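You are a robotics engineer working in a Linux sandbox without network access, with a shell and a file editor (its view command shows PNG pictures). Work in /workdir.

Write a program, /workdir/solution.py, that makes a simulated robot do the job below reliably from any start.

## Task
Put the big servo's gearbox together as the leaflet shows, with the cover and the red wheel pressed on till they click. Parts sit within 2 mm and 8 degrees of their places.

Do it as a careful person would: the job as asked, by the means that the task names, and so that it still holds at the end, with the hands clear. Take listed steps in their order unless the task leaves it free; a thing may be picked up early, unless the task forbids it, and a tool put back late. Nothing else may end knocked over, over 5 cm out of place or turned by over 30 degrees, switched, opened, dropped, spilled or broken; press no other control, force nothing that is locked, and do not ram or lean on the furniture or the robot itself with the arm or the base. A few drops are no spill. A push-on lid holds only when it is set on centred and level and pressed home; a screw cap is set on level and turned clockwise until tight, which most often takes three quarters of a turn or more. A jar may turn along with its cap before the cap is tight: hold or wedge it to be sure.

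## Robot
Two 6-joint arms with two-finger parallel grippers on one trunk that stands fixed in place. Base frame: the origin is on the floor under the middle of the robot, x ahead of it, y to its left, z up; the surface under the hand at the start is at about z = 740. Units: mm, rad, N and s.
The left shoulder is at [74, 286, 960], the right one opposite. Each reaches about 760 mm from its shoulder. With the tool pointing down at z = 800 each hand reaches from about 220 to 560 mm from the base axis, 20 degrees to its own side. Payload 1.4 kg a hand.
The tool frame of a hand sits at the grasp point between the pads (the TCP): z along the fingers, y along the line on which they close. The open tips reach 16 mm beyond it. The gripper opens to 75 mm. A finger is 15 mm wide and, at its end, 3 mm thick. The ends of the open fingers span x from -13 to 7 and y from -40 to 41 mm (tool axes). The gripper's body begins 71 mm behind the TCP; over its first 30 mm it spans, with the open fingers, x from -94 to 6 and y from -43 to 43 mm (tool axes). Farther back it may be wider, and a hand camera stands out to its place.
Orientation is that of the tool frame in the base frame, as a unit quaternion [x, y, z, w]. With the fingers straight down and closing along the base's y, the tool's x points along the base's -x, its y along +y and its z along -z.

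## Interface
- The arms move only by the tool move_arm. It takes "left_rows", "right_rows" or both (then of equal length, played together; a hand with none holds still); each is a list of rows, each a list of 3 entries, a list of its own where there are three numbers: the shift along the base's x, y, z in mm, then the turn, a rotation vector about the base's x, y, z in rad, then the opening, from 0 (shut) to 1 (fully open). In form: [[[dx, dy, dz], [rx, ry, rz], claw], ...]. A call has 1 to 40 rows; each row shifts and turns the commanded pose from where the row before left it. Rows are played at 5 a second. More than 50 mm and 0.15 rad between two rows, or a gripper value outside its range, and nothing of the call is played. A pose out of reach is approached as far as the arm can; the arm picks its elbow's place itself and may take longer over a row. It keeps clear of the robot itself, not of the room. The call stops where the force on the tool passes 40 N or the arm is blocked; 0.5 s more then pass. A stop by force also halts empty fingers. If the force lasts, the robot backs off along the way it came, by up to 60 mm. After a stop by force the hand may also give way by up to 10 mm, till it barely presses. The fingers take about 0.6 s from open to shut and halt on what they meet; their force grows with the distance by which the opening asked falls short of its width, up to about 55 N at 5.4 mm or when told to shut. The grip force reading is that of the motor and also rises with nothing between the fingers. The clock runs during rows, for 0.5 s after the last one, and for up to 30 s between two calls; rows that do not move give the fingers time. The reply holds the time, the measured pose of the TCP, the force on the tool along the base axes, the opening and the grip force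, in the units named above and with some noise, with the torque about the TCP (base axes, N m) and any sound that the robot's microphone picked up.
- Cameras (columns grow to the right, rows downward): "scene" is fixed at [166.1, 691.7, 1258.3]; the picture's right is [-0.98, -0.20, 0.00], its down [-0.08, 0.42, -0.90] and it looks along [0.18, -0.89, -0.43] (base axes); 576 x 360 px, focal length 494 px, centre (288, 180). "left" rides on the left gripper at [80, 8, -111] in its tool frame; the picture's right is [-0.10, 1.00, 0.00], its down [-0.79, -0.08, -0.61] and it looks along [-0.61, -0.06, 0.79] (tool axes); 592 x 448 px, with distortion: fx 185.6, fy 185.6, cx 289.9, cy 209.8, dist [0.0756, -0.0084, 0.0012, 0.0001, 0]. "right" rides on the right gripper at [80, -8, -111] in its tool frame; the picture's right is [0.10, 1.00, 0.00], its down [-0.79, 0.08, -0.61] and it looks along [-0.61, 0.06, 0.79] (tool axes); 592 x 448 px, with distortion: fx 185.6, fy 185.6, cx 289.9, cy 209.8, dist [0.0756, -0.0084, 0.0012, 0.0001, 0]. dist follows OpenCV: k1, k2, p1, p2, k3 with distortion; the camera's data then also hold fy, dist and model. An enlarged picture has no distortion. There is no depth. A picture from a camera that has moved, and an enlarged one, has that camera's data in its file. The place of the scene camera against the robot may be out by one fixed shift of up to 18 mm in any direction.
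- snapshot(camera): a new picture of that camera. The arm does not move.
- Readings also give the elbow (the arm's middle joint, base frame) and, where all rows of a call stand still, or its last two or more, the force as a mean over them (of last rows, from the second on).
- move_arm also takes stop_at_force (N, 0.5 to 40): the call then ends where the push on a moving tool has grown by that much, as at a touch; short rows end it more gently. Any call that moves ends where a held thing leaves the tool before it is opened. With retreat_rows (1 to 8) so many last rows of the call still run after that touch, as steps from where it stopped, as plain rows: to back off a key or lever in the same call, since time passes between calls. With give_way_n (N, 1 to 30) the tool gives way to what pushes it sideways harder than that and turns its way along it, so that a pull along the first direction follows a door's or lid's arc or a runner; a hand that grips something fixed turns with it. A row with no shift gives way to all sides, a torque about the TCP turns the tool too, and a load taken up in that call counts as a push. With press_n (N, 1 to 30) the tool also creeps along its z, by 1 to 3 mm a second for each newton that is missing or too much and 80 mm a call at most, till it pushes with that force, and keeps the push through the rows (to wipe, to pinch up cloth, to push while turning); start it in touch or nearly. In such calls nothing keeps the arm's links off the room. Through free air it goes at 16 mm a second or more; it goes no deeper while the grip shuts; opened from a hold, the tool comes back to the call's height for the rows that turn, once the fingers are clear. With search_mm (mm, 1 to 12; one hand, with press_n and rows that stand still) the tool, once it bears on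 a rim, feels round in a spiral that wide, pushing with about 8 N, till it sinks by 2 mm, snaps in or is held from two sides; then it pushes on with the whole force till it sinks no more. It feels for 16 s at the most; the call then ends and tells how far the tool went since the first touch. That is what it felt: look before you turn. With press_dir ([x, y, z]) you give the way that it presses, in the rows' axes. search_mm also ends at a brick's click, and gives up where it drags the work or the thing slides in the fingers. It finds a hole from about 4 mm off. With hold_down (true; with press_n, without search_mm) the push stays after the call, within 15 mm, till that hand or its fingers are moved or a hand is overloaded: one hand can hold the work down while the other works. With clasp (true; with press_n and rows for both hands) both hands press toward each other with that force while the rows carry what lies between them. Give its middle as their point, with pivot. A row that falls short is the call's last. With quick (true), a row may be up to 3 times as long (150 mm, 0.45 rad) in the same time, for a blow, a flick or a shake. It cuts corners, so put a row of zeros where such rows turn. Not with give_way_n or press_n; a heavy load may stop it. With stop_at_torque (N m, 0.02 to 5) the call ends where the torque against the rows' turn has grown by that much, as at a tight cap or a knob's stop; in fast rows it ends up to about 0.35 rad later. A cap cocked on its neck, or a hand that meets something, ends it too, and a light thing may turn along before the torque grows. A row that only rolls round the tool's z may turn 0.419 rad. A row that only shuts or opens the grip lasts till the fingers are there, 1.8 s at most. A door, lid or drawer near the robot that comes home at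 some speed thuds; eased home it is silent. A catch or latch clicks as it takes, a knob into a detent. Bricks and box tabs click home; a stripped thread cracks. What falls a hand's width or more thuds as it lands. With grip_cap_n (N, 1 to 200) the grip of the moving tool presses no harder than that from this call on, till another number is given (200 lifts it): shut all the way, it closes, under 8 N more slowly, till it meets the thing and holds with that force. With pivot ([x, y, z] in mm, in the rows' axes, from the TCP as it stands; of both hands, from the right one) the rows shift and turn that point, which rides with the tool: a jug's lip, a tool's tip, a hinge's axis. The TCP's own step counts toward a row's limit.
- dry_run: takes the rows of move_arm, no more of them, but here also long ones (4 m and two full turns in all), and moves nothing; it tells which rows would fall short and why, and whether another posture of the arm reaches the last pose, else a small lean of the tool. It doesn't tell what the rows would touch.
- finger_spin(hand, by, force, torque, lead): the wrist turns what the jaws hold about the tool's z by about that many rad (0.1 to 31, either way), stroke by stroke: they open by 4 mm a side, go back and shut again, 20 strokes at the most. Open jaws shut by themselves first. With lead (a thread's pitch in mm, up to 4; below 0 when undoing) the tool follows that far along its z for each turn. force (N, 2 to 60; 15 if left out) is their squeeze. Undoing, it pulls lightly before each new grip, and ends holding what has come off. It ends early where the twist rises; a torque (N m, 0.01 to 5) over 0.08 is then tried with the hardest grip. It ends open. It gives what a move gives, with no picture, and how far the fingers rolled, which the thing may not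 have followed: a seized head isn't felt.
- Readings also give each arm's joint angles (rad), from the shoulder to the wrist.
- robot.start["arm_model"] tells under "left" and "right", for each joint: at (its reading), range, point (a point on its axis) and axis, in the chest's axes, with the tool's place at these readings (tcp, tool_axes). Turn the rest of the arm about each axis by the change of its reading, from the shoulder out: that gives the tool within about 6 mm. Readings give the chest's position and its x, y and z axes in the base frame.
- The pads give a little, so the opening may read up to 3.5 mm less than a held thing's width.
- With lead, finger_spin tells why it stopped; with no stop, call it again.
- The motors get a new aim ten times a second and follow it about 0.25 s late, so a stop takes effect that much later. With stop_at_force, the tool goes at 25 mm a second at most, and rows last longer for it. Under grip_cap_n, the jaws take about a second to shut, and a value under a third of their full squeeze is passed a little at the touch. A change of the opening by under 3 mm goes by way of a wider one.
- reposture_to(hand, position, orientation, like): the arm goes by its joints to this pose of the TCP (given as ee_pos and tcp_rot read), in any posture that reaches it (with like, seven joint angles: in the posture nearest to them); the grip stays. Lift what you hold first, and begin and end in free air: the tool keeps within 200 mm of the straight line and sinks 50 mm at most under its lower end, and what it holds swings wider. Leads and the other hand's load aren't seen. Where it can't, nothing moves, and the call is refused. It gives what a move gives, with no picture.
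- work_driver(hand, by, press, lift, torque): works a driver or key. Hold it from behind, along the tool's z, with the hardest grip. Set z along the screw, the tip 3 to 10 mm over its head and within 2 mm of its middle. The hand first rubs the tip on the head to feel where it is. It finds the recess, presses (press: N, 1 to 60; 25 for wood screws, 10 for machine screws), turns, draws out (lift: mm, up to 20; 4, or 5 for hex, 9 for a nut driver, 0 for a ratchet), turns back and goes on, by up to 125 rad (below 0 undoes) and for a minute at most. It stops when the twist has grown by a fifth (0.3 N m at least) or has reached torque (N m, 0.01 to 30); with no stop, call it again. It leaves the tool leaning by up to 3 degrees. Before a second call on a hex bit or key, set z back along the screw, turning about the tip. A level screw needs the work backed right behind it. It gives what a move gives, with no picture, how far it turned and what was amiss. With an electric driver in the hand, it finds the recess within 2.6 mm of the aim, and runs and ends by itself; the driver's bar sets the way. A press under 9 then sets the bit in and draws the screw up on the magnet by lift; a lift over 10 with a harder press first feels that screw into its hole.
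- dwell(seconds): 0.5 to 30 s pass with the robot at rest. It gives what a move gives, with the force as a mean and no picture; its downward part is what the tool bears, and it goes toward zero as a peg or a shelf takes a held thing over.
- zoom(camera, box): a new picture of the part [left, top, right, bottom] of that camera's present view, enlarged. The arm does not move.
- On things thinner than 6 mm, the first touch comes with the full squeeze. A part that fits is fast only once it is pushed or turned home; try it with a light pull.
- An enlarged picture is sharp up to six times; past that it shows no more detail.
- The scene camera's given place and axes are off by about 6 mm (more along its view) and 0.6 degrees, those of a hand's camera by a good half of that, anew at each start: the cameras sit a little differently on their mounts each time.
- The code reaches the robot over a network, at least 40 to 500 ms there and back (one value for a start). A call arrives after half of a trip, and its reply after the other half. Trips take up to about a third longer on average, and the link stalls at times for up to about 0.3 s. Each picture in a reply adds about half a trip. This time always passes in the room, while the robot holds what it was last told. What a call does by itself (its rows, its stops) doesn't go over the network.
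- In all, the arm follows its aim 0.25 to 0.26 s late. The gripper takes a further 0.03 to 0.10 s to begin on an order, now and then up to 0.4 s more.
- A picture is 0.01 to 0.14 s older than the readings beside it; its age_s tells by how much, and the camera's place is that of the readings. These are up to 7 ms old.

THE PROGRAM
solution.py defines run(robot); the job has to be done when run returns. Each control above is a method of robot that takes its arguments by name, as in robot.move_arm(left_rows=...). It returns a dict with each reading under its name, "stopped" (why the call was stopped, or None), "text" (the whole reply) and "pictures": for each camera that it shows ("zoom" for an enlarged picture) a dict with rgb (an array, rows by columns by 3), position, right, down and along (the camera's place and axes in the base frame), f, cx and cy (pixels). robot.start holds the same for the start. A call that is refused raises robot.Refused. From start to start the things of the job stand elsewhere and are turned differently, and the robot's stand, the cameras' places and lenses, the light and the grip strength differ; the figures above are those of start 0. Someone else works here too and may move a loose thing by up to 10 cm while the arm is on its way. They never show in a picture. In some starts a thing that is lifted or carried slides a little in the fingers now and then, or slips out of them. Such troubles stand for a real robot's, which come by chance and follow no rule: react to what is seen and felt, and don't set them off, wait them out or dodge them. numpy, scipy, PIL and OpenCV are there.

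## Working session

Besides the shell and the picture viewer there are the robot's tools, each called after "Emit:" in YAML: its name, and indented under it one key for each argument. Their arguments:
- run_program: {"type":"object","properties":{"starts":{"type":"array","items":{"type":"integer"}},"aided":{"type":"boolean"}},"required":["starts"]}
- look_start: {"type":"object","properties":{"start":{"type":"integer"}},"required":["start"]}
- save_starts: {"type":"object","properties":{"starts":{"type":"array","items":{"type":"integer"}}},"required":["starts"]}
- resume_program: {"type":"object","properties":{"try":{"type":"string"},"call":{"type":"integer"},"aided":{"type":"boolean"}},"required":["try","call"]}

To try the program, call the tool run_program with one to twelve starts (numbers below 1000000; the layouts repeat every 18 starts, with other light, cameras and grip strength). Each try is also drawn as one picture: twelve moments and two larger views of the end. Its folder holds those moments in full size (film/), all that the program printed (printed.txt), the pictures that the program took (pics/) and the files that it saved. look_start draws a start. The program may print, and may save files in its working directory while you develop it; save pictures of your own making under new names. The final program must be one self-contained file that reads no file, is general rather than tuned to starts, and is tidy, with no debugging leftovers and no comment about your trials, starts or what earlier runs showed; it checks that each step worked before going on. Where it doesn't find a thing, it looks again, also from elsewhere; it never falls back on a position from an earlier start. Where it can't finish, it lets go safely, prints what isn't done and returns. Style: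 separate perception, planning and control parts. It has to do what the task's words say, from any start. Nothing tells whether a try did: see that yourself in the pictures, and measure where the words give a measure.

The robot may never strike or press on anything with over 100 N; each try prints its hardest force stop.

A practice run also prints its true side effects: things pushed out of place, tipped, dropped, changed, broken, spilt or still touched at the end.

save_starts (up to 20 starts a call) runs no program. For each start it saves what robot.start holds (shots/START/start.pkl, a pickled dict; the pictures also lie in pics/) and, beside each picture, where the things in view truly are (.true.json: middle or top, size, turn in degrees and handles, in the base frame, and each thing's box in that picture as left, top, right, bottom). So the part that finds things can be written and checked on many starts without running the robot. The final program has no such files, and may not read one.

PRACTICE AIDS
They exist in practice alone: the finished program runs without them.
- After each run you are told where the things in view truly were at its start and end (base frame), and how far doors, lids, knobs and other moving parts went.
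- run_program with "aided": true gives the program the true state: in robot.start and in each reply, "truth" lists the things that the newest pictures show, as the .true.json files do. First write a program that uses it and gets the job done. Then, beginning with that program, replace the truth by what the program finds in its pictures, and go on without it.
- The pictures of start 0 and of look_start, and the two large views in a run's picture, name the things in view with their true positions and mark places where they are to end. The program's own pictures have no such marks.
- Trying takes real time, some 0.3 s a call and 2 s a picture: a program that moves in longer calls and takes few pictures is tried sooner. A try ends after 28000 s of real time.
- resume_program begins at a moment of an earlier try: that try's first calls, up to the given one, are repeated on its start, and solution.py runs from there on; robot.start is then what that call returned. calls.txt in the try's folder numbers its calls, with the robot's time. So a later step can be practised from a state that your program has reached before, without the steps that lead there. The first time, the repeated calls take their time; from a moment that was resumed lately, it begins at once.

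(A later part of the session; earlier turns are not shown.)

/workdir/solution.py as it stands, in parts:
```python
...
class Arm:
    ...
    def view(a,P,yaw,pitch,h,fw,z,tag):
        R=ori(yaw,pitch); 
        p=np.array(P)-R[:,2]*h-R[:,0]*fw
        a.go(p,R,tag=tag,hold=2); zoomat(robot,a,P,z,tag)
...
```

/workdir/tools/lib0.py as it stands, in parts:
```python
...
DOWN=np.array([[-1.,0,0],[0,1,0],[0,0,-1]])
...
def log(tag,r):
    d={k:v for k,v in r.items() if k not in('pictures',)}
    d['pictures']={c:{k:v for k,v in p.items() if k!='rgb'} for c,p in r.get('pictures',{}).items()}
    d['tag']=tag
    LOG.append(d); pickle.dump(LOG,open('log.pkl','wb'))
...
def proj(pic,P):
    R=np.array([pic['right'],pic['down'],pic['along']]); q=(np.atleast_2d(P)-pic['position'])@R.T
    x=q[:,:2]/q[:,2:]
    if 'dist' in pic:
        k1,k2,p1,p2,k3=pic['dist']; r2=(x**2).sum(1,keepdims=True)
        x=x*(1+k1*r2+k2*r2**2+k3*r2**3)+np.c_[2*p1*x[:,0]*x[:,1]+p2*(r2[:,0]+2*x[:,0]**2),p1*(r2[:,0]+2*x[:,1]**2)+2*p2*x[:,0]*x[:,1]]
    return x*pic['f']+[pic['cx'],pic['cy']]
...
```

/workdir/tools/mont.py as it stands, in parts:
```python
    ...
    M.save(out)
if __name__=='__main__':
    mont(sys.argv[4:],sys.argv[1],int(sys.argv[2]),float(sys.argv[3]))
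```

```bash
mkdir -p /workdir/src; cd /workdir; cat > src/a_geometry.py <<'E'
import cv2
import numpy as np
from scipy.spatial import ConvexHull
from scipy.spatial.transform import Rotation


# ======================================================================================
# Geometry: poses are 4 x 4 matrices, lengths are mm, angles are rad
# ======================================================================================

def rot_matrix(vector):
    return cv2.Rodrigues(np.asarray(vector, float).reshape(3, 1))[0]


def rot_vector(matrix):
    return Rotation.from_matrix(matrix).as_rotvec()


def pose(position=(0, 0, 0), rotation=None):
    result = np.eye(4)
    result[:3, 3] = position
    if rotation is not None:
        result[:3, :3] = rotation
    return result


def upright(position, yaw=0.0):
    return pose(position, rot_matrix([0, 0, yaw]))


def inverse(t):
    return pose(-t[:3, :3].T @ t[:3, 3], t[:3, :3].T)


def apply(t, points):
    return np.asarray(points, float) @ t[:3, :3].T + t[:3, 3]


def nudged(t, step):
    """The pose shifted by step[:3] and turned by step[3:], both in its own axes."""
    return t @ pose(step[:3], rot_matrix(step[3:]))


def offset(a, b):
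    """The step that nudges pose a into pose b."""
    d = inverse(a) @ b
    return np.r_[d[:3, 3], rot_vector(d[:3, :3])]


def yaw_of(t):
    return np.arctan2(t[1, 0], t[0, 0])


def tilt_of(t):
    return np.arccos(np.clip(t[2, 2], -1, 1))


def wrap(angle, period=2 * np.pi):
    return (angle + period / 2) % period - period / 2


def unit(v):
    return v / np.maximum(np.linalg.norm(v, axis=-1, keepdims=True), 1e-9)


class Solid:
    """A convex body of one material, with the planes and edges of its hull."""

    def __init__(self, material, points):
        self.material = material
        self.points = np.asarray(points, float)
        hull = ConvexHull(self.points)
        self.planes = np.unique(hull.equations.round(6), axis=0)
        ends, faces = [], []
        for i, (triangle, neighbours) in enumerate(zip(hull.simplices, hull.neighbors)):
            for k, j in enumerate(neighbours):
                if j > i and hull.equations[i, :3] @ hull.equations[j, :3] < 0.99999:
                    ends.append(np.delete(triangle, k))
                    faces.append(hull.equations[[i, j]])
        self.ends = np.array(ends)
        self.faces = np.array(faces)

    def outline(self, eye, spacing):
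        """Points on the silhouette seen from eye, and the outward direction at each."""
        facing = self.faces[:, :, :3] @ eye + self.faces[:, :, 3] > 0
        rim = facing[:, 0] != facing[:, 1]
        a, b = self.points[self.ends[rim, 0]], self.points[self.ends[rim, 1]]
        outward = unit(np.cross(b - a, a - eye))
        outward *= np.sign(np.sum(outward * self.faces[rim, :, :3].sum(1), 1))[:, None]
        length = np.linalg.norm(b - a, axis=1)
        end = np.cumsum(length)
        along = np.arange(spacing / 2, end[-1] if len(end) else 0, spacing)
        k = np.searchsorted(end, along)
        share = (end[k] - along) / length[k]
        return b[k] + (a[k] - b[k]) * share[:, None], outward[k]

    def hit(self, eye, rays):
        """How far along each ray from eye the body is entered (inf where it is missed)."""
        rate = rays @ self.planes[:, :3].T
        gap = self.planes[:, :3] @ eye + self.planes[:, 3]
        reach = -gap / np.where(np.abs(rate) < 1e-12, 1e-12, rate)
        enter = np.where(rate < 0, reach, 0).max(1)
        leave = np.where(rate >= 0, reach, np.inf).min(1)
        return np.where(enter < leave, enter, np.inf)


def block(material, half_x, half_y, bottom, top, chamfer=0.0, x=0.0, foot_chamfer=0.0):
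    """An upright box with chamfered top and side edges."""
    c, f = chamfer, foot_chamfer
    corner = [(half_x - c, half_y - c, top), (half_x, half_y - c, top - c), (half_x - c, half_y, top - c),
              (half_x, half_y - c, bottom + f), (half_x - c, half_y, bottom + f)]
    if f:
        corner.append((half_x - c, half_y - c, bottom))
    return Solid(material, [(x + sx * a, sy * b, z) for a, b, z in corner for sx in (1, -1) for sy in (1, -1)])


def lathe(material, profile, x=0.0, y=0.0, sides=20):
    """An upright round body from (radius, height) pairs."""
    angle = np.arange(sides) * 2 * np.pi / sides
    grow = 2 / (1 + np.cos(np.pi / sides))
    return Solid(material, [(x + grow * r * np.cos(a), y + grow * r * np.sin(a), z)
                            for r, z in profile for a in angle])
E
cat > tools/trk.py <<'E'
import sys; sys.path.insert(0,'/workdir/src')
from a_geometry import *
import json
CH=dict(light=[1/3,1/3,1/3],blue=[-1,0,1],brass=[.6,.4,-1],red=[1,-.5,-.5],cream=[1.6,0.3,-1.2])
CHN=list(CH)
def contrast(a,b):
    for m in('blue','red','brass'):
        if (a==m)!=(b==m): return m,(1 if a==m else -1)
    return {('screw','plate'):('light',1),('plate','bench'):('light',-1),('cover','bench'):('light',-1),('cover','deck'):('light',-1),
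            ('finger','bench'):('light',-1),('steel','cover'):('light',1),('hole','steel'):('light',-1),('nylon','bench'):('cream',1)}.get((a,b))
class View:
    def __init__(s,pic):
        s.rgb=pic['rgb'].astype(np.float32); s.f=pic['f']; s.c=np.array([pic['cx'],pic['cy']])-0.5
        s.read=pose(pic['position'],Rotation.from_matrix(np.array([pic['right'],pic['down'],pic['along']]).T).as_matrix())
        s.ch=np.stack([cv2.GaussianBlur(s.rgb@np.array(CH[k],np.float32),(0,0),0.8) for k in CHN])
        s.h,s.w=s.rgb.shape[:2]
    def project(s,q): return q[...,:2]/q[...,2:]*s.f+s.c
def load(f):
    d=json.load(open(f[:-4]+'.json')); d['rgb']=cv2.imread(f)[:,:,::-1]; return d
def edges(solids,T,view,others=(),spacing=1.5,margin=0.6):
    eye=inverse(T)[:3,3]; P=[];N=[];own=[]
    for i,s in enumerate(solids):
        p,n=s.outline(eye,spacing); P.append(p);N.append(n);own+= [i]*len(p)
    P=np.vstack(P);N=np.vstack(N);own=np.array(own)
    allsol=[(s,T) for s in solids]+list(others)
    def first(Q):
        R=apply(T,Q); D=[s.hit(inverse(t)[:3,3],R@t[:3,:3]) for s,t in allsol]
        D=np.array(D+[np.full(len(Q),1e6)]); return D.argmin(0)
    a=first(P-0.1*N); a2=first(P-margin*N); b=first(P+0.1*N); b2=first(P+margin*N)
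    mats=[s.material for s,t in allsol]+['bench']
    ch=np.full(len(P),-1); sg=np.zeros(len(P))
    for k in range(len(P)):
        if a[k]==own[k] and mats[a2[k]]==mats[a[k]]:
            c=contrast(mats[a[k]],mats[b[k]])
            if c and c==contrast(mats[a[k]],mats[b2[k]]) and mats[b[k]]!='finger': ch[k]=CHN.index(c[0]); sg[k]=c[1]
    uv=view.project(apply(T,P)); ok=(ch>=0)&(uv>4).all(1)&(uv<[view.w-5,view.h-5]).all(1)
    return P[ok],N[ok],ch[ok],sg[ok],own[ok]
def measure(view,T,E,L):
    P,N,ch,sg,own=E
    uv=view.project(apply(T,P)); n=unit(view.project(apply(T,P+0.01*N))-uv)
    t=np.arange(-L-1,L+1.01,0.5); X=(uv[:,None]+n[:,None]*t[None,:,None]).astype(np.float32)
    prof=np.zeros(X.shape[:2],np.float32)
    for c in np.unique(ch):
        m=ch==c; prof[m]=cv2.remap(view.ch[c],X[m,:,0],X[m,:,1],cv2.INTER_CUBIC,borderMode=cv2.BORDER_REPLICATE)
    g=(prof[:,:-2]-prof[:,2:])*sg[:,None]; tt=t[1:-1]
    k=(g*(1-0.4*(tt/L)**2))[:,1:-1].argmax(1)+1; r=np.arange(len(P))
    for _ in range(2):
        k=np.clip(k+(g[r,k+1]>g[r,k]).astype(int)-(g[r,k-1]>g[r,k]),1,len(tt)-2)
    a,b,c=g[r,k-1],g[r,k],g[r,k+1]; d=tt[k]+0.5*np.clip(0.5*(a-c)/np.minimum(a-2*b+c,-1e-6),-1,1)
    ok=(b>2.0)&(b>=a)&(b>=c)
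    return uv+n*d[:,None],n,ok,b
def jac(view,T,P,n):
    q=apply(T,P); w=np.c_[n,-(n*q[:,:2]).sum(1)/q[:,2]]*view.f/q[:,2:]
    w=w@T[:3,:3]; return np.c_[w,np.cross(P,w)]
def refine(solids,T,view,others=(),Ls=(14,8,5,3,3),sig=(20,20,20,.1,.1,.1),T0=None):
    T0=T if T0 is None else T0; W=np.diag(1/np.array(sig)**2)
    for L in Ls:
        E=edges(solids,T,view,others); tg,n,ok,b=measure(view,T,E,L)
        for it in range(4):
            r=((tg-view.project(apply(T,E[0])))*n).sum(1); J=jac(view,T,E[0],n)
            s=max(L/(2.+it*1.5),0.5); w=ok/(1+(r/s)**2)**2/s**2*0.25
            T=nudged(T,np.linalg.solve(J.T@(J*w[:,None])+W,J.T@(w*r)+W@offset(T,T0)))
    return T,E,tg,n,ok,r
def draw(view,T,E,tg=None,ok=None,s=2):
    im=cv2.resize(view.rgb.astype(np.uint8)[:,:,::-1],None,fx=s,fy=s,interpolation=cv2.INTER_CUBIC)
    for u in view.project(apply(T,E[0])): cv2.circle(im,tuple(((u+.5)*s-.5).round().astype(int)),1,(0,255,0),-1)
    return im
E
cat > tools/ba_servo.py <<'E'
import sys,glob,pickle; sys.path.insert(0,'tools')
from trk import *
np.set_printoptions(precision=2,suppress=True,linewidth=200)
G=dict(sx=49,sy=24.5,sz=7.6,sr=3.2,px=57,py=32,pz=7,pc=0.8,bx=35,by=19,zb0=23.5,zb1=46,bc=0.5,dx=32.5,dy=16.5,zd=52,dc=1.4,xp=25.6,zp=55.6,rp=3.1)
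def servo(g):
    S=[block('plate',g['px'],g['py'],0,g['pz'],g['pc']),block('blue',g['bx'],g['by'],g['zb0'],g['zb1'],g['bc']),block('deck',g['dx'],g['dy'],g['zb1'],g['zd'],g['dc']),
       block('case',g['bx'],g['by'],g['pz'],g['zb0'],g['bc']),lathe('brass',[(g['rp'],g['zd']),(g['rp'],g['zp'])],g['xp'])]
    S+=[block('case',3.5,14,g['pz'],25,1,x=s*38.5) for s in(1,-1)]
    S+=[lathe('screw',[(g['sr'],g['pz']),(g['sr'],g['pz']+0.3)],a*g['sx'],b*g['sy'],12) for a in(1,-1) for b in(1,-1)]
    return S
def coarse(S,T,view,R=70):
    E=edges(S,T,view); P,N,ch,sg,own=E
    uv=view.project(apply(T,P)); n=unit(view.project(apply(T,P+0.01*N))-uv)
    sc=np.zeros((2*R+1,2*R+1),np.float32); g={}
    for c in np.unique(ch):
        b=cv2.GaussianBlur(view.ch[c],(0,0),3.5); gx,gy=cv2.Sobel(b,-1,1,0)/8,cv2.Sobel(b,-1,0,1)/8; m=np.sqrt(gx**2+gy**2+4)
        g[c]=[np.pad(x/m,R) for x in(gx,gy)]
    for (u,v),nn,c,s in zip(uv.round().astype(int),n,ch,sg):
        sc-=s*(nn[0]*g[c][0][v:v+2*R+1,u:u+2*R+1]+nn[1]*g[c][1][v:v+2*R+1,u:u+2*R+1])
    v,u=np.unravel_index(sc.argmax(),sc.shape); z=apply(T,P)[:,2].mean()
    return pose([(u-R)*z/view.f,(v-R)*z/view.f,0])@T
if __name__=='__main__':
    f=sorted(glob.glob('runs/005_start0/pics/*zoom.png')); f=f[:12]+f[27:]
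    V=[View(load(x)) for x in f]; W=upright([383,-19,740],1.575); S=servo(G)
    Ts=[refine(S,coarse(S,inverse(v.read)@W,v),v)[0] for v in V]
    free=[k for k in G if k not in('bx','sz')]
    for it in range(6):
        S=servo(G); Sd=[servo({**G,k:G[k]+0.02}) for k in free]
        H=np.eye(len(free))*4; bb=np.zeros(len(free)); rms=[]
        for i,v in enumerate(V):
            T,E,tg,n,ok,r=refine(S,Ts[i],v,Ls=(5,3,3)); Ts[i]=T; P,N,ch,sg,own=E
            Jm=np.zeros((len(P),len(free))); Jp=jac(v,T,P,n)
            for j,S2 in enumerate(Sd):
                for o in np.unique(own):
                    if np.allclose(S2[o].points,S[o].points): continue
                    m=own==o; pts=S[o].points; ends=S[o].ends; a=pts[ends[:,0]]; b=pts[ends[:,1]]
                    t=np.clip(((P[m][:,None]-a)*(b-a)).sum(2)/((b-a)**2).sum(1),0,1); d=np.linalg.norm(a+t[...,None]*(b-a)-P[m][:,None],axis=2); e=d.argmin(1); t=t[np.arange(len(e)),e][:,None]
                    D=(S2[o].points-pts)/0.02; dP=D[ends[e,0]]*(1-t)+D[ends[e,1]]*t
                    Jm[m,j]=(Jp[m,:3]*dP).sum(1)
            w=ok/(1+(r/0.7)**2)**2; A=Jp.T@(Jp*w[:,None]); B=Jp.T@(Jm*w[:,None])
            H+=Jm.T@(Jm*w[:,None])-B.T@np.linalg.solve(A,B); bb+=Jm.T@(w*r)-B.T@np.linalg.solve(A,Jp.T@(w*r))
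            rms.append((np.median(np.abs(r[ok])),np.mean(ok&(np.abs(r)<1))))
        d=np.linalg.solve(H,bb)
        for k,x in zip(free,d): G[k]=G[k]+x
        print({k:round(float(x),2) for k,x in G.items()},np.mean(rms,0))
    for v,T,q in zip(V,Ts,rms):
        w=v.read@T; print(w[:3,3],np.degrees(rot_vector(w[:3,:3]@rot_matrix([0,0,-np.pi/2]))),np.round(q,2))
    pickle.dump((f,Ts,G),open('view/ba.pkl','wb'))
    ims=[draw(V[i],Ts[i],edges(S,Ts[i],V[i]),s=1.4) for i in(2,3,7,15)]
    cv2.imwrite('view/a.png',np.vstack([np.hstack(ims[:2]),np.hstack(ims[2:])]))
E
time python3 tools/ba_servo.py
```

```text
{'sx': 48.95, 'sy': 24.44, 'sz': 7.6, 'sr': 3.16, 'px': 56.99, 'py': 32.06, 'pz': 6.97, 'pc': 0.94, 'bx': 35.0, 'by': 19.02, 'zb0': 23.39, 'zb1': 45.82, 'bc': 0.52, 'dx': 32.4, 'dy': 16.35, 'zd': 52.0, 'dc': 1.46, 'xp': 25.53, 'zp': 55.55, 'rp': 3.08} [0.48 0.61]
{'sx': 48.89, 'sy': 24.36, 'sz': 7.6, 'sr': 3.13, 'px': 56.93, 'py': 32.08, 'pz': 6.96, 'pc': 0.99, 'bx': 35.0, 'by': 19.02, 'zb0': 23.35, 'zb1': 45.65, 'bc': 0.53, 'dx': 32.35, 'dy': 16.21, 'zd': 51.86, 'dc': 1.49, 'xp': 25.46, 'zp': 55.44, 'rp': 3.06} [0.42 0.64]
{'sx': 48.79, 'sy': 24.29, 'sz': 7.6, 'sr': 3.11, 'px': 56.83, 'py': 32.08, 'pz': 6.95, 'pc': 1.03, 'bx': 35.0, 'by': 19.01, 'zb0': 23.35, 'zb1': 45.48, 'bc': 0.54, 'dx': 32.28, 'dy': 16.08, 'zd': 51.7, 'dc': 1.5, 'xp': 25.41, 'zp': 55.3, 'rp': 3.05} [0.37 0.68]
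{'sx': 48.66, 'sy': 24.22, 'sz': 7.6, 'sr': 3.08, 'px': 56.68, 'py': 32.06, 'pz': 6.87, 'pc': 1.06, 'bx': 35.0, 'by': 18.99, 'zb0': 23.4, 'zb1': 45.32, 'bc': 0.6, 'dx': 32.19, 'dy': 15.96, 'zd': 51.58, 'dc': 1.52, 'xp': 25.32, 'zp': 55.1, 'rp': 3.07} [0.33 0.71]
{'sx': 48.5, 'sy': 24.15, 'sz': 7.6, 'sr': 3.06, 'px': 56.48, 'py': 32.02, 'pz': 6.85, 'pc': 1.07, 'bx': 35.0, 'by': 18.96, 'zb0': 23.38, 'zb1': 45.09, 'bc': 0.67, 'dx': 32.08, 'dy': 15.87, 'zd': 51.36, 'dc': 1.55, 'xp': 25.25, 'zp': 54.89, 'rp': 3.06} [0.32 0.76]
{'sx': 48.4, 'sy': 24.11, 'sz': 7.6, 'sr': 3.06, 'px': 56.33, 'py': 32.02, 'pz': 6.85, 'pc': 1.05, 'bx': 35.0, 'by': 18.95, 'zb0': 23.42, 'zb1': 44.97, 'bc': 0.73, 'dx': 32.0, 'dy': 15.81, 'zd': 51.24, 'dc': 1.55, 'xp': 25.2, 'zp': 54.77, 'rp': 3.06} [0.29 0.79]
[387.27 -20.75 741.8 ] [ 1.84 -0.3  -0.01] [0.17 0.93]
[382.39 -19.05 741.22] [1.71 0.3  0.49] [0.2  0.92]
[384.08 -17.53 743.51] [ 1.89 -0.73  0.41] [0.35 0.68]
[382.14 -21.05 741.54] [1.79 0.55 0.05] [0.27 0.82]
[380.68 -19.51 741.17] [1.78 0.55 0.33] [0.23 0.79]
[385.29 -19.91 743.93] [ 1.92 -0.16  0.23] [0.2  0.86]
[385.52 -20.65 747.1 ] [ 1.64 -0.41  0.48] [0.33 0.88]
[382.78 -23.13 745.15] [ 1.26 -0.26  0.42] [0.19 0.91]
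[379.11 -20.31 742.41] [1.5  0.35 0.56] [0.28 0.94]
[377.73 -21.73 741.18] [1.4  0.87 0.29] [0.25 0.9 ]
[379.18 -24.98 744.01] [0.83 0.5  0.21] [0.17 0.78]
[379.   -25.12 743.37] [ 1.03 -0.28  0.25] [0.27 0.79]
[383.96 -25.88 739.9 ] [-2.13  1.35  3.87] [0.48 0.6 ]
[378.17 -29.22 739.14] [-2.08  4.52  3.09] [0.16 0.91]
[379.18 -31.79 736.93] [-2.93  1.36  1.26] [0.33 0.55]
[375.24 -27.7  738.  ] [-1.39  4.55  3.27] [0.28 0.82]
[374.68 -27.66 738.12] [-1.42  4.49  3.27] [0.31 0.89]
[374.7  -26.06 735.36] [1.7  4.33 3.19] [0.37 0.62]
[374.89 -28.09 735.53] [-1.53  4.85  2.66] [0.39 0.88]
[377.6  -13.94 749.87] [-0.03  3.88  0.67] [0.43 0.46]
[370.62 -25.16 736.07] [-0.32  4.43  2.63] [0.42 0.68]
real	0m20.787s
user	0m19.736s
sys	0m0.934s
```

View /workdir/view/a.png

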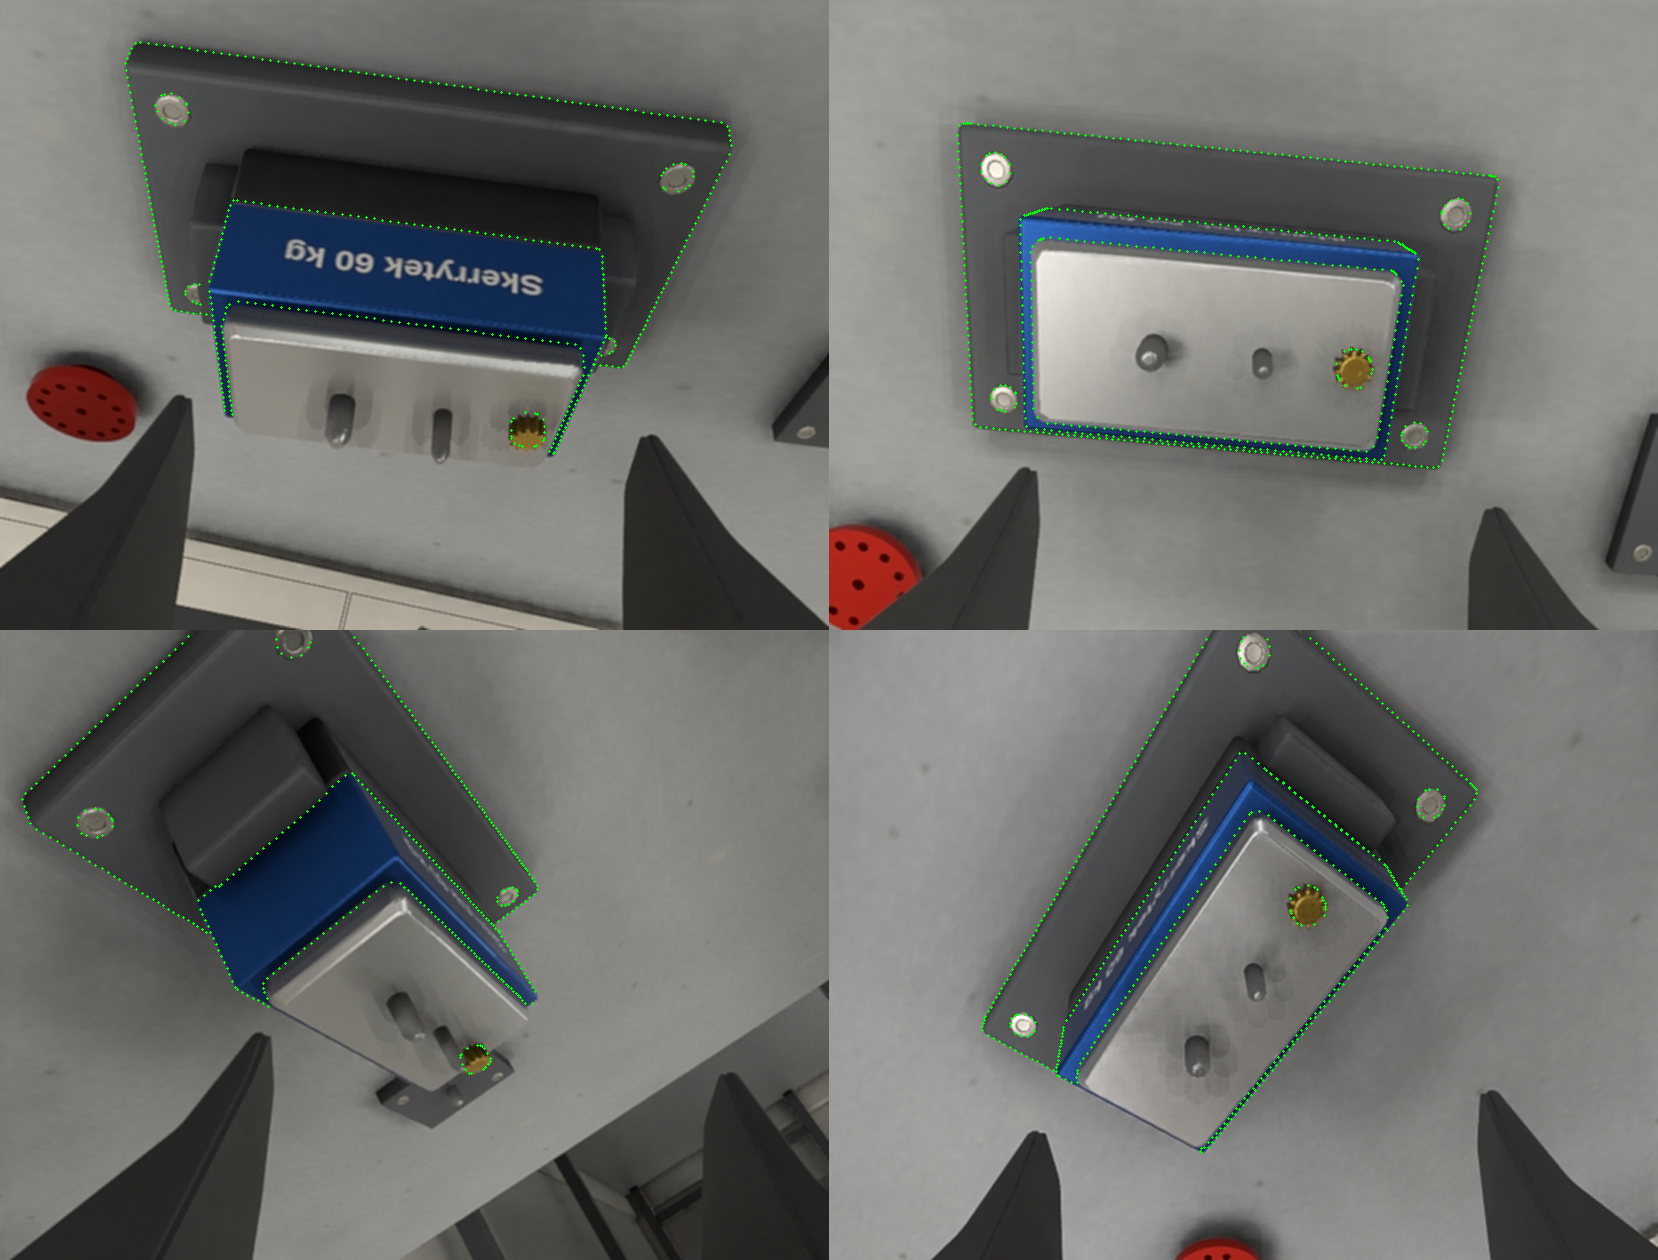

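```bash
cd /workdir; python3 - <<'E'
import re
s=open('tools/ba_servo.py').read()
s=re.sub(r"G=dict\(.*\)\n","G=dict(sx=48,sy=24,sz=7.6,sr=3.0,px=56,py=32,pz=6.8,pc=1,bx=35,by=19,zb0=23.4,zb1=44.6,bc=0.8,dx=31.8,dy=15.7,zd=50.8,dc=1.5,xp=25.1,zp=54.5,rp=3.06,xo=-10,ro=2.4,zo=60,to=1.0,ho=3,xm=9.4,rm=1.6,zm=61,tm=0.7,hm=2.5,zc=25,hc=14)\n",s,1)
s=s.replace("    return S\ndef coarse","    S+=[lathe('pin',[(g['r'+k],g['zd']),(g['r'+k],g['z'+k]-g['h'+k]),(g['t'+k],g['z'+k])],g['x'+k]) for k in 'om']\n    return S\ndef coarse").replace("block('case',3.5,14,g['pz'],25,","block('case',3.5,g['hc'],g['pz'],g['zc'],").replace('range(6)','range(14)').replace("        print({k:round","        if it%4==1: print({k:round")
s=s.replace("ims=[draw(V[i],Ts[i],edges(S,Ts[i],V[i]),s=1.4) for i in(2,3,7,15)]","ims=[crop(V[i],Ts[i],S) for i in(2,6,7,14)]").replace("if __name__","""def crop(v,T,S):
    im=draw(v,T,edges(S[-2:],T,v,[(S[2],T)],spacing=0.7),s=5); u=(v.project(apply(T,[[5,0,55]]))[0]*5).astype(int); im=np.pad(im,((400,400),(400,400),(0,0)))
    return im[u[1]+400-200:u[1]+400+200,u[0]:u[0]+800]
if __name__""")
open('tools/ba_servo.py','w').write(s)
s=open('tools/trk.py').read()
s=s.replace("{('screw','plate')","{('pin','deck'):('light',-1),('screw','plate')")
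open('tools/trk.py','w').write(s)
E
time python3 tools/ba_servo.py
```

```text
{'sx': 48.15, 'sy': 24.08, 'sz': 7.6, 'sr': 3.05, 'px': 56.06, 'py': 32.0, 'pz': 7.05, 'pc': 0.97, 'bx': 35.0, 'by': 18.98, 'zb0': 23.69, 'zb1': 44.87, 'bc': 0.77, 'dx': 31.86, 'dy': 15.72, 'zd': 51.16, 'dc': 1.53, 'xp': 25.11, 'zp': 54.73, 'rp': 3.1, 'xo': -10.08, 'ro': 2.44, 'zo': 60.4, 'to': 1.02, 'ho': 2.66, 'xm': 9.04, 'rm': 1.73, 'zm': 61.49, 'tm': 1.08, 'hm': 2.08, 'zc': 25.2, 'hc': 14.09} [0.2  0.88]
{'sx': 48.19, 'sy': 24.1, 'sz': 7.6, 'sr': 3.07, 'px': 56.07, 'py': 32.0, 'pz': 7.11, 'pc': 0.97, 'bx': 35.0, 'by': 18.97, 'zb0': 23.72, 'zb1': 44.91, 'bc': 0.76, 'dx': 31.87, 'dy': 15.72, 'zd': 51.21, 'dc': 1.54, 'xp': 25.15, 'zp': 54.73, 'rp': 3.12, 'xo': -10.1, 'ro': 2.44, 'zo': 60.82, 'to': 0.85, 'ho': 2.0, 'xm': 8.98, 'rm': 1.74, 'zm': 61.63, 'tm': 1.09, 'hm': 1.68, 'zc': 25.26, 'hc': 14.27} [0.18 0.92]
{'sx': 48.19, 'sy': 24.11, 'sz': 7.6, 'sr': 3.06, 'px': 56.08, 'py': 32.0, 'pz': 7.1, 'pc': 0.97, 'bx': 35.0, 'by': 18.96, 'zb0': 23.71, 'zb1': 44.92, 'bc': 0.77, 'dx': 31.88, 'dy': 15.72, 'zd': 51.2, 'dc': 1.56, 'xp': 25.13, 'zp': 54.78, 'rp': 3.12, 'xo': -10.1, 'ro': 2.43, 'zo': 60.97, 'to': 1.25, 'ho': 2.04, 'xm': 8.99, 'rm': 1.74, 'zm': 61.68, 'tm': 1.05, 'hm': 1.68, 'zc': 25.28, 'hc': 14.27} [0.18 0.92]
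{'sx': 48.21, 'sy': 24.12, 'sz': 7.6, 'sr': 3.06, 'px': 56.08, 'py': 32.0, 'pz': 7.12, 'pc': 0.96, 'bx': 35.0, 'by': 18.96, 'zb0': 23.72, 'zb1': 44.93, 'bc': 0.76, 'dx': 31.88, 'dy': 15.72, 'zd': 51.22, 'dc': 1.57, 'xp': 25.15, 'zp': 54.79, 'rp': 3.13, 'xo': -10.11, 'ro': 2.43, 'zo': 60.87, 'to': 1.38, 'ho': 1.94, 'xm': 8.98, 'rm': 1.74, 'zm': 61.75, 'tm': 1.01, 'hm': 1.71, 'zc': 25.29, 'hc': 14.29} [0.18 0.92]
[387.11 -20.66 742.47] [ 1.89 -0.49 -0.01] [0.2  0.93]
[382.23 -19.09 742.12] [1.72 0.03 0.48] [0.14 0.96]
[383.46 -17.58 744.08] [1.87 0.03 0.48] [0.19 0.95]
[382.14 -21.05 742.54] [1.8  0.33 0.04] [0.16 0.94]
[380.67 -19.55 742.18] [1.76 0.34 0.34] [0.14 0.92]
[385.08 -20.2  744.64] [ 1.96 -0.39  0.19] [0.16 0.82]
[385.18 -21.15 747.57] [ 1.57 -0.57  0.42] [0.13 0.96]
[382.74 -23.39 745.13] [ 1.4  -0.27  0.38] [0.2  0.95]
[379.03 -20.7  742.98] [1.49 0.35 0.49] [0.21 0.93]
[377.73 -21.95 742.19] [1.33 0.63 0.27] [0.2  0.93]
[379.21 -24.93 744.01] [1.05 0.35 0.19] [0.15 0.75]
[379.04 -25.65 743.88] [1.06 0.01 0.25] [0.21 0.85]
[383.35 -25.98 741.06] [-2.28  3.92  3.79] [0.15 0.94]
[378.02 -29.12 739.99] [-2.03  4.27  3.11] [0.14 0.97]
[378.83 -32.18 735.77] [-2.28  4.72  1.41] [0.15 0.97]
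[375.21 -27.67 738.27] [-1.57  4.44  3.27] [0.21 0.9 ]
[374.65 -27.53 738.65] [-1.5   4.4   3.28] [0.16 0.92]
[374.72 -24.27 736.05] [-1.01  4.16  3.45] [0.23 0.89]
[374.85 -27.86 735.72] [-1.55  4.92  2.67] [0.13 0.89]
[375.17 -31.46 739.47] [-1.87  5.28  1.07] [0.19 0.96]
[370.39 -25.74 735.17] [-0.84  4.59  2.87] [0.29 0.92]<stdin>:3: DeprecationWarning: 'count' is passed as positional argument

real	1m7.133s
user	1m6.325s
sys	0m0.839s
```

View /workdir/view/a.png

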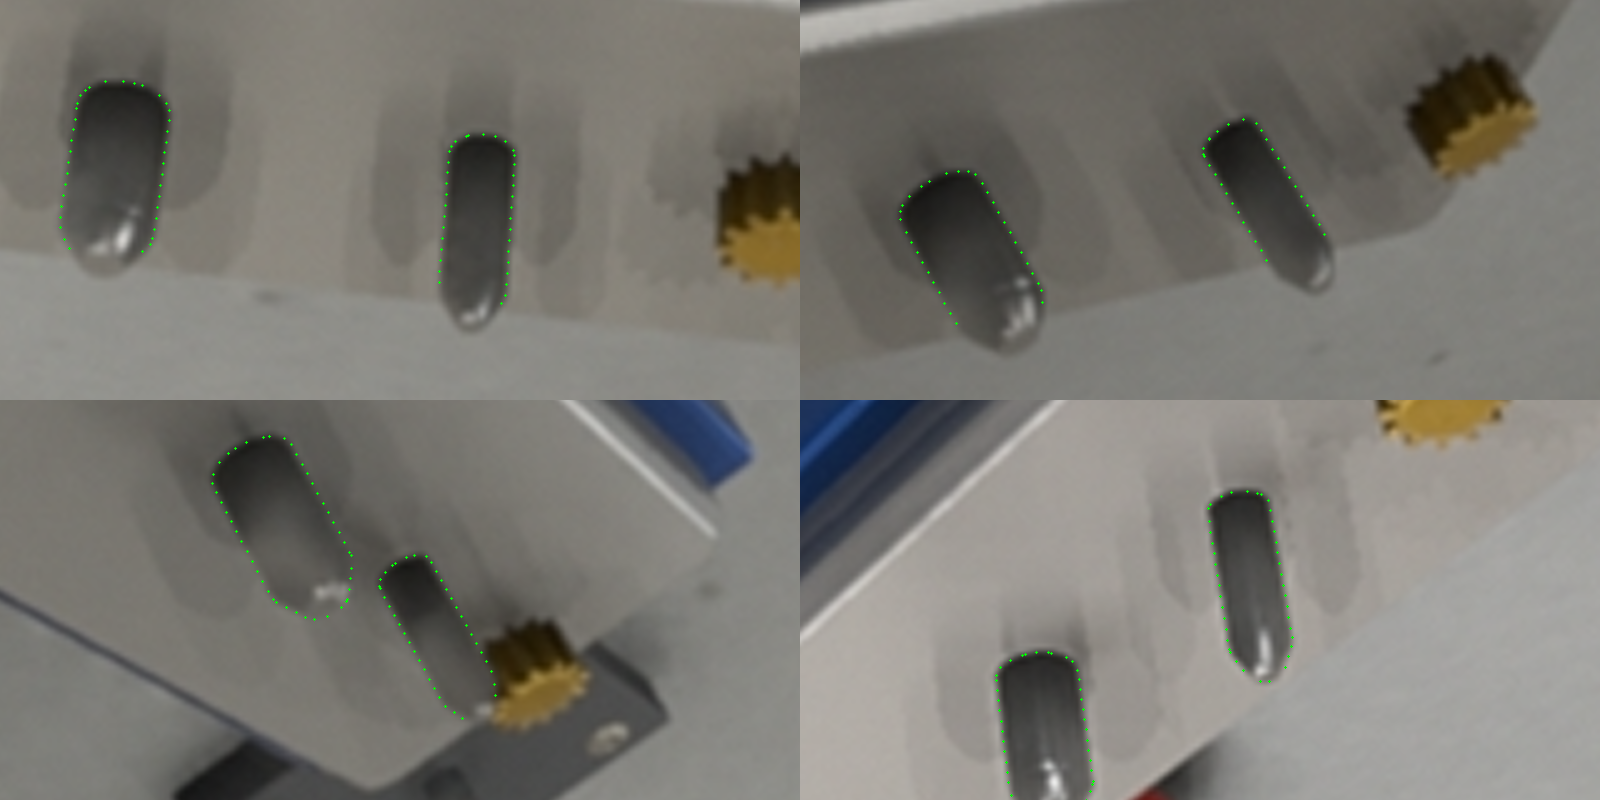

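```bash
cd /workdir; cat > tools/fitkin.py <<'E'
import sys,pickle; sys.path.insert(0,'tools')
from trk import *; from kin import *
from scipy.optimize import least_squares
np.set_printoptions(precision=2,suppress=True,linewidth=200)
f,Ts,G=pickle.load(open('view/ba.pkl','rb'))
st=pickle.load(open('shots/0/start.pkl','rb')); K={s:Kin(st,s) for s in('left','right')}
LG=[d for d in pickle.load(open('runs/005_start0/log.pkl','rb')) if d['tag']=='servo' and 'side' in d]
D=[]
for d,T in zip(LG,Ts):
    s=d['side']; p=d['pictures']['zoom']; cam=pose(p['position'],Rotation.from_matrix(np.array([p['right'],p['down'],p['along']]).T).as_matrix())
    tool=pose(d[s+'_ee_pos'],Rotation.from_quat(d[s+'_tcp_rot']).as_matrix()); D.append([s,cam,tool,np.array(d[s+'_joint angles'])[JI],T])
M={}
for s in K:
    X=[inverse(d[2])@d[1] for d in D if d[0]==s]; o=np.array([offset(X[0],x) for x in X]); M[s]=nudged(X[0],o.mean(0)); print(s,M[s][:3].round(4).tolist(),o.std(0))
for d in D:
    t=d[1]@inverse(M[d[0]]); q=K[d[0]].ik(t[:3,3],t[:3,:3],d[3]); print((q-d[3])*1000,q); d[3]=q
def grav(s,q):
    p,R,J,A,P=K[s].fk(q,True); c=p-R[:,2]*110-R[:,0]*40
    ms=[(1.2,(P[1]+P[2])/2,1),(1.0,(P[2]+P[3])/2,2),(0.4,P[4],3),(0.4,P[5],4),(0.8,c,5)]
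    return np.array([sum(m*9.81e-3*np.cross(x-P[j],[0,0,-1])@A[j] for m,x,k in ms if k>=j) for j in range(6)])
def res(x,flex):
    out=[]; S=upright([x[0],x[1],740+x[3]],x[2])
    for s,cam,tool,q,T in D:
        k=4+(12 if s=='left' else 0); p,R=K[s].fk(q+x[k:k+6]+flex*x[28:34]*grav(s,q)); C=pose(p,R)@nudged(M[s],x[k+6:k+12])
        o=offset(S@pose([0,0,50]),C@T@pose([0,0,50])); out.append(o*[1,1,1,200,200,200])
    pr=np.r_[x[3]/3,x[4:10]/.05,x[10:13]/3,x[13:16]/.006,x[16:22]/.05,x[22:25]/3,x[25:28]/.006,x[28:]/.02]*0.5
    return np.r_[np.ravel(out),pr]
for flex in(0,1):
    r=least_squares(res,np.r_[380,-20,1.58,np.zeros(31)],args=(flex,),loss='soft_l1'); x=r.x
    print('servo',x[:4]); print('R',x[4:10]*1000,x[10:13],x[13:16]*1000); print('L',x[16:22]*1000,x[22:25],x[25:28]*1000,'flex',x[28:]*1000)
    e=r.fun[:126].reshape(-1,6)*[1,1,1,.286,.286,.286]; print(e.std(0))
print(e)
E
python3 tools/fitkin.py
```

```text
Traceback (most recent call last):
  File "/workdir/tools/fitkin.py", line 11, in <module>
    tool=pose(d[s+'_ee_pos'],Rotation.from_quat(d[s+'_tcp_rot']).as_matrix()); D.append([s,cam,tool,np.array(d[s+'_joint angles'])[JI],T])
              ~^^^^^^^^^^^^^
KeyError: 'right_ee_pos'
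```

```bash
cd /workdir; python3 - <<'E'
import pickle
L=pickle.load(open('runs/005_start0/log.pkl','rb'))
print([ {k:v for k,v in d.items() if k not in('truth','pictures')} for d in L if 'side' in d][0])
s=open('tools/fitkin.py').read()
s=s.replace("LG=[d for d in pickle.load(open('runs/005_start0/log.pkl','rb')) if d['tag']=='servo' and 'side' in d]","L=pickle.load(open('runs/005_start0/log.pkl','rb')); LG=[{**a,**d} for a,d in zip(L,L[1:]) if d['tag']=='servo' and 'side' in d]")
s=s.replace("M[s]=nudged(X[0],o.mean(0));","p=st['pictures'][s]; M[s]=inverse(pose(K[s].p0,K[s].R0))@pose(p['position'],Rotation.from_matrix(np.array([p['right'],p['down'],p['along']]).T).as_matrix());")
open('tools/fitkin.py','w').write(s)
E
python3 tools/fitkin.py
```

```text
{'stopped': None, 'text': '3.36 times; it has an f, cx and cy of its own', '3.36 times; it has an f, cx and cy of its own': '', 'side': 'right', 'tag': 'servo'}
left [[-0.0985, -0.7872, -0.6088, 81.766], [0.9951, -0.0779, -0.0602, 8.0676], [-0.0, -0.6117, 0.7911, -110.1911]] [0.82 0.64 0.77 0.   0.   0.  ]
right [[0.0964, -0.7872, -0.6091, 80.0856], [0.9953, 0.0761, 0.0592, -8.6503], [-0.0002, -0.612, 0.7909, -110.7204]] [0.36 0.28 0.38 0.   0.   0.  ]
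[-0.1   2.37 -1.23 -0.61 -0.28  1.62] [0.6  0.8  1.3  1.05 1.56 1.11]
[-1.   -1.8   2.67 -2.49  0.68 -1.36] [0.63 0.88 1.13 1.11 1.56 0.65]
[-0.5   0.01  0.89 -3.96  0.77  1.71] [0.79 0.55 1.76 0.55 1.86 0.73]
[ 0.11 -2.54  3.29  0.56 -2.91 -1.24] [0.59 1.23 0.56 1.51 1.46 0.59]
[ 0.01 -1.62  6.51 -3.96 -0.6  -4.71] [0.6  1.23 0.56 1.52 1.46 0.54]
[-0.15 -1.21  0.76 -2.06  0.22  0.33] [0.57 0.72 1.48 0.81 1.41 0.51]
[-0.42 -0.74  1.56 -2.19  0.99 -0.38] [ 0.5   0.35  2.22 -0.03  1.27  0.5 ]
[-1.4  -1.85  3.17  0.85 -1.01 -3.01] [ 0.43  0.59  1.72  0.64  0.91 -0.4 ]
[-0.56 -2.92  6.87 -3.22  0.47 -0.23] [ 0.64  0.81  1.25  1.05  1.32 -0.24]
[ 0.42 -7.72 16.8  -6.07  0.25  1.2 ] [ 0.75  1.19  0.63  1.51  1.56 -0.1 ]
[-0.5  -5.39  9.81 -3.18 -1.34 -2.29] [ 0.72  0.91  1.16  1.25  1.37 -0.85]
[-3.04 -4.49  8.83 -0.92 -5.97 -3.97] [ 0.55  0.92  1.09  1.36  1.06 -1.1 ]
[-0.44 -3.4   5.24 -1.57  0.04 -1.07] [0.66 0.91 1.15 1.11 1.58 1.17]
[ 0.62 -2.32  1.82 -0.82 -0.52 -2.04] [0.69 0.99 0.91 1.22 1.58 0.71]
[ 3.37 -1.61 -1.11  1.53  0.3   0.43] [0.79 0.52 1.82 0.34 1.59 0.01]
[ 2.93 -0.57 -0.5   2.65 -0.07  1.59] [0.79 1.1  0.71 1.32 1.58 0.01]
[ 1.78  1.26 -4.98 11.96  0.73  1.37] [0.79 1.22 0.48 1.44 1.58 0.01]
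[ 3.64 -0.98 -1.01  0.66 -1.13  3.51] [ 0.91  1.08  0.84  1.28  1.58 -0.64]
[ 3.01 -2.21  2.02 -0.16 -1.28  3.39] [ 0.81  0.69  1.48  0.78  1.37 -0.73]
[ 3.59 -6.72  5.77 -2.7  -1.34  2.81] [ 0.6   0.44  2.01  0.21  0.95 -0.8 ]
[ 4.88 -3.88  4.87  0.93  0.39  4.07] [ 0.8   0.66  1.45  0.97  1.25 -1.44]
servo [381.33 -33.24   1.55  -3.91]
R [ -6.52  -2.52  28.28 -10.17  10.48   9.56] [-2.72 -1.83  0.7 ] [ -4.22 -13.43  -5.73]
L [ 44.34  -5.91  23.78 -51.58  70.75 -32.66] [-0.56 -0.78 -3.49] [-0.54  1.81  2.28] flex [0. 0. 0. 0. 0. 0.]
[0.64 0.66 0.8  0.17 0.18 0.22]
servo [382.8  -33.37   1.55  -5.57]
R [-8.77  9.93 15.84 -8.97 12.36  8.46] [-2.69 -2.26  1.  ] [ -4.35 -11.69  -5.19]
L [ 41.44   6.63  11.45 -51.56  70.32 -35.81] [-0.99 -1.06 -3.12] [-0.69  1.9   2.7 ] flex [-0.   -0.46  0.75  4.93 -2.53  6.67]
[0.6  0.72 0.75 0.18 0.12 0.22]
[[-0.77 -0.91 -0.55 -0.09 -0.02 -0.15]
 [ 0.44  0.97 -0.74  0.05  0.08  0.29]
 [-0.03 -0.37  1.29 -0.03 -0.22 -0.11]
 [-0.2  -0.02  0.25  0.29  0.02  0.11]
 [ 1.27  1.16 -0.18  0.26  0.04  0.41]
 [-0.42 -0.67  0.35 -0.15 -0.19 -0.14]
 [-0.7  -0.03  0.63  0.33 -0.09 -0.41]
 [-0.01 -0.23 -0.83  0.21 -0.08 -0.19]
 [ 0.67  0.9  -0.77  0.1  -0.09  0.2 ]
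 [ 0.04 -0.04  0.69 -0.08  0.01  0.35]
 [-0.64 -0.99  1.03 -0.16 -0.11  0.06]
 [ 0.05  0.53 -0.67 -0.08 -0.05 -0.01]
 [ 1.25 -1.79  0.11 -0.03  0.17  0.24]
 [-0.16  0.58 -1.12  0.12 -0.06 -0.24]
 [-1.03  0.3   0.35  0.21  0.16  0.05]
 [ 0.29  0.26 -0.07  0.02 -0.01 -0.09]
 [ 0.17  0.26  0.07 -0.01 -0.04 -0.15]
 [-0.55 -0.16  1.83 -0.29  0.22 -0.26]
 [ 0.6  -0.85  0.19  0.08  0.22  0.16]
 [ 0.26 -0.16 -0.59  0.33  0.01  0.19]
 [-0.14  0.63 -0.57 -0.22 -0.03 -0.2 ]]
```

```bash
cd /workdir; python3 - <<'E'
import sys,re; sys.path.insert(0,'tools')
from lib0 import *; from kin import *
st=pickle.load(open('shots/0/start.pkl','rb')); K=Kin(st,'right')
LG=pickle.load(open('runs/004_start0/log.pkl','rb'))
lines=[l for l in open('runs/004_start0/printed.txt') if ' err ' in l]
E=[];Tq=[]
for d,l in list(zip(LG,lines))[1:]:
    err=np.array(re.search(r' err \[(.*?)\]',l).group(1).split(),float)
    p=np.array(d['right_ee_pos']); R=Rot.from_quat(d['right_tcp_rot']).as_matrix(); q=np.array(d['right_joint angles'])[JI]
    qc=K.ik(p-err,DOWN,q); J=K.fk(q,True)[2].copy(); J[:3]/=1000
    E.append(q-qc); Tq.append(J.T@np.r_[d['right_wrist_force'],d['right_ft_torque']])
E=np.array(E);Tq=np.array(Tq)
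np.set_printoptions(precision=3)
for j in range(6):
    c=np.polyfit(E[:,j],Tq[:,j],1); print(j,c,np.std(Tq[:,j]-np.polyval(c,E[:,j])),Tq[:,j].min(),Tq[:,j].max())
print(np.c_[E*1000,Tq][[0,1,5,10,11,20,21,40,41,-9,-8,-7,-6,-5,-4,-3,-2,-1]])
print(LG[-1].keys())
E
```

```text
0 [ 0.768 -0.004] 0.22082401063153329 -0.5480299564758184 0.500363287474836
1 [-5.536  0.005] 0.41810422195895536 -0.7784084281242489 0.9409750248678558
2 [45.835  0.302] 0.32828373156670615 -1.051839633416796 1.5967851620951574
3 [-25.958   0.19 ] 0.5014115969692249 -0.9562738097214266 1.1943844084599666
4 [-0.57 -0.02] 0.0914063077823072 -0.2143287814557985 0.21742157770494933
5 [5.361 0.007] 0.06470501796788992 -0.1718715611575312 0.10627468768353224
[[ -1.209 -24.217  23.363 -19.757 -15.798 -20.102   0.143   0.941   1.442   1.02    0.051  -0.172]
 [ -1.209 -23.39   -7.404  31.183 -11.798 -11.102  -0.09   -0.531  -0.182   0.18   -0.001  -0.026]
 [  0.791 -21.39   -6.404  12.183 -10.798  -9.102   0.089  -0.183  -0.152  -0.043  -0.047  -0.006]
 [  0.703 -25.816  16.164   3.041 -10.798  -5.19   -0.229   0.506   1.28    1.078   0.118  -0.104]
 [  1.998 -24.679  21.136  -0.067 -10.798  -5.895  -0.098   0.495   1.351   1.155   0.05   -0.158]
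 [  0.703  -3.816 -19.836   6.041 -10.798  -5.19   -0.18   -0.624  -0.637  -0.314   0.017  -0.007]
 [  1.403   0.02  -21.75    9.119 -10.798  -6.49   -0.048  -0.45   -0.515  -0.267  -0.044  -0.008]
 [  3.791   8.453 -20.892  11.828  -8.798   0.898   0.011  -0.272  -0.572  -0.443  -0.051   0.102]
 [  3.791   9.281 -18.355   8.463  -8.798   0.898   0.259  -0.276  -0.417  -0.266  -0.153   0.047]
 [  3.791  26.783  14.363 -29.757  -8.798  -1.102   0.3     0.61    0.303  -0.075  -0.085   0.036]
 [  2.791   5.61  -30.404  24.183  -8.798   0.898  -0.275  -0.568  -0.745  -0.442   0.01    0.06 ]
 [  2.791  24.783  16.363 -10.757  -8.798  -1.102  -0.182   0.667   0.57    0.181   0.137  -0.047]
 [  2.791   5.61  -21.404  15.183  -8.798   0.898   0.073  -0.25   -0.664  -0.567  -0.092   0.065]
 [  2.791  24.783  14.363  -9.757  -8.798  -1.102  -0.106   0.756   0.338  -0.139   0.047   0.02 ]
 [ -4.392  39.05  -22.38   17.72   -8.8   -13.285   0.08   -0.148  -1.052  -0.956  -0.094   0.106]
 [  0.791 -14.39    6.596  -3.817  -6.798  10.898   0.03    0.411   1.107   0.941   0.014  -0.027]
 [  0.358  32.715 -20.413  18.087  -6.797  11.464  -0.463  -0.195  -0.789  -0.671   0.144   0.046]
 [  2.791  -9.39   -6.404   5.183  -6.798 -11.102   0.002   0.677   1.201   0.875   0.025  -0.118]]
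dict_keys(['stopped', 'text', 'time', 'left_ee_pos', 'left_tcp_rot', 'left_wrist_force', 'left_mean force', 'left_ft_torque', 'left_grip_width', 'left_grasp_force', 'left_joint angles', 'left_elbow', 'right_ee_pos', 'right_tcp_rot', 'right_wrist_force', 'right_mean force', 'right_ft_torque', 'right_grip_width', 'right_grasp_force', 'right_joint angles', 'right_elbow', "right joints allow a turn about the tool's z of", 'chest position', 'chest axes', 'truth', 'pictures', 'tag'])
```

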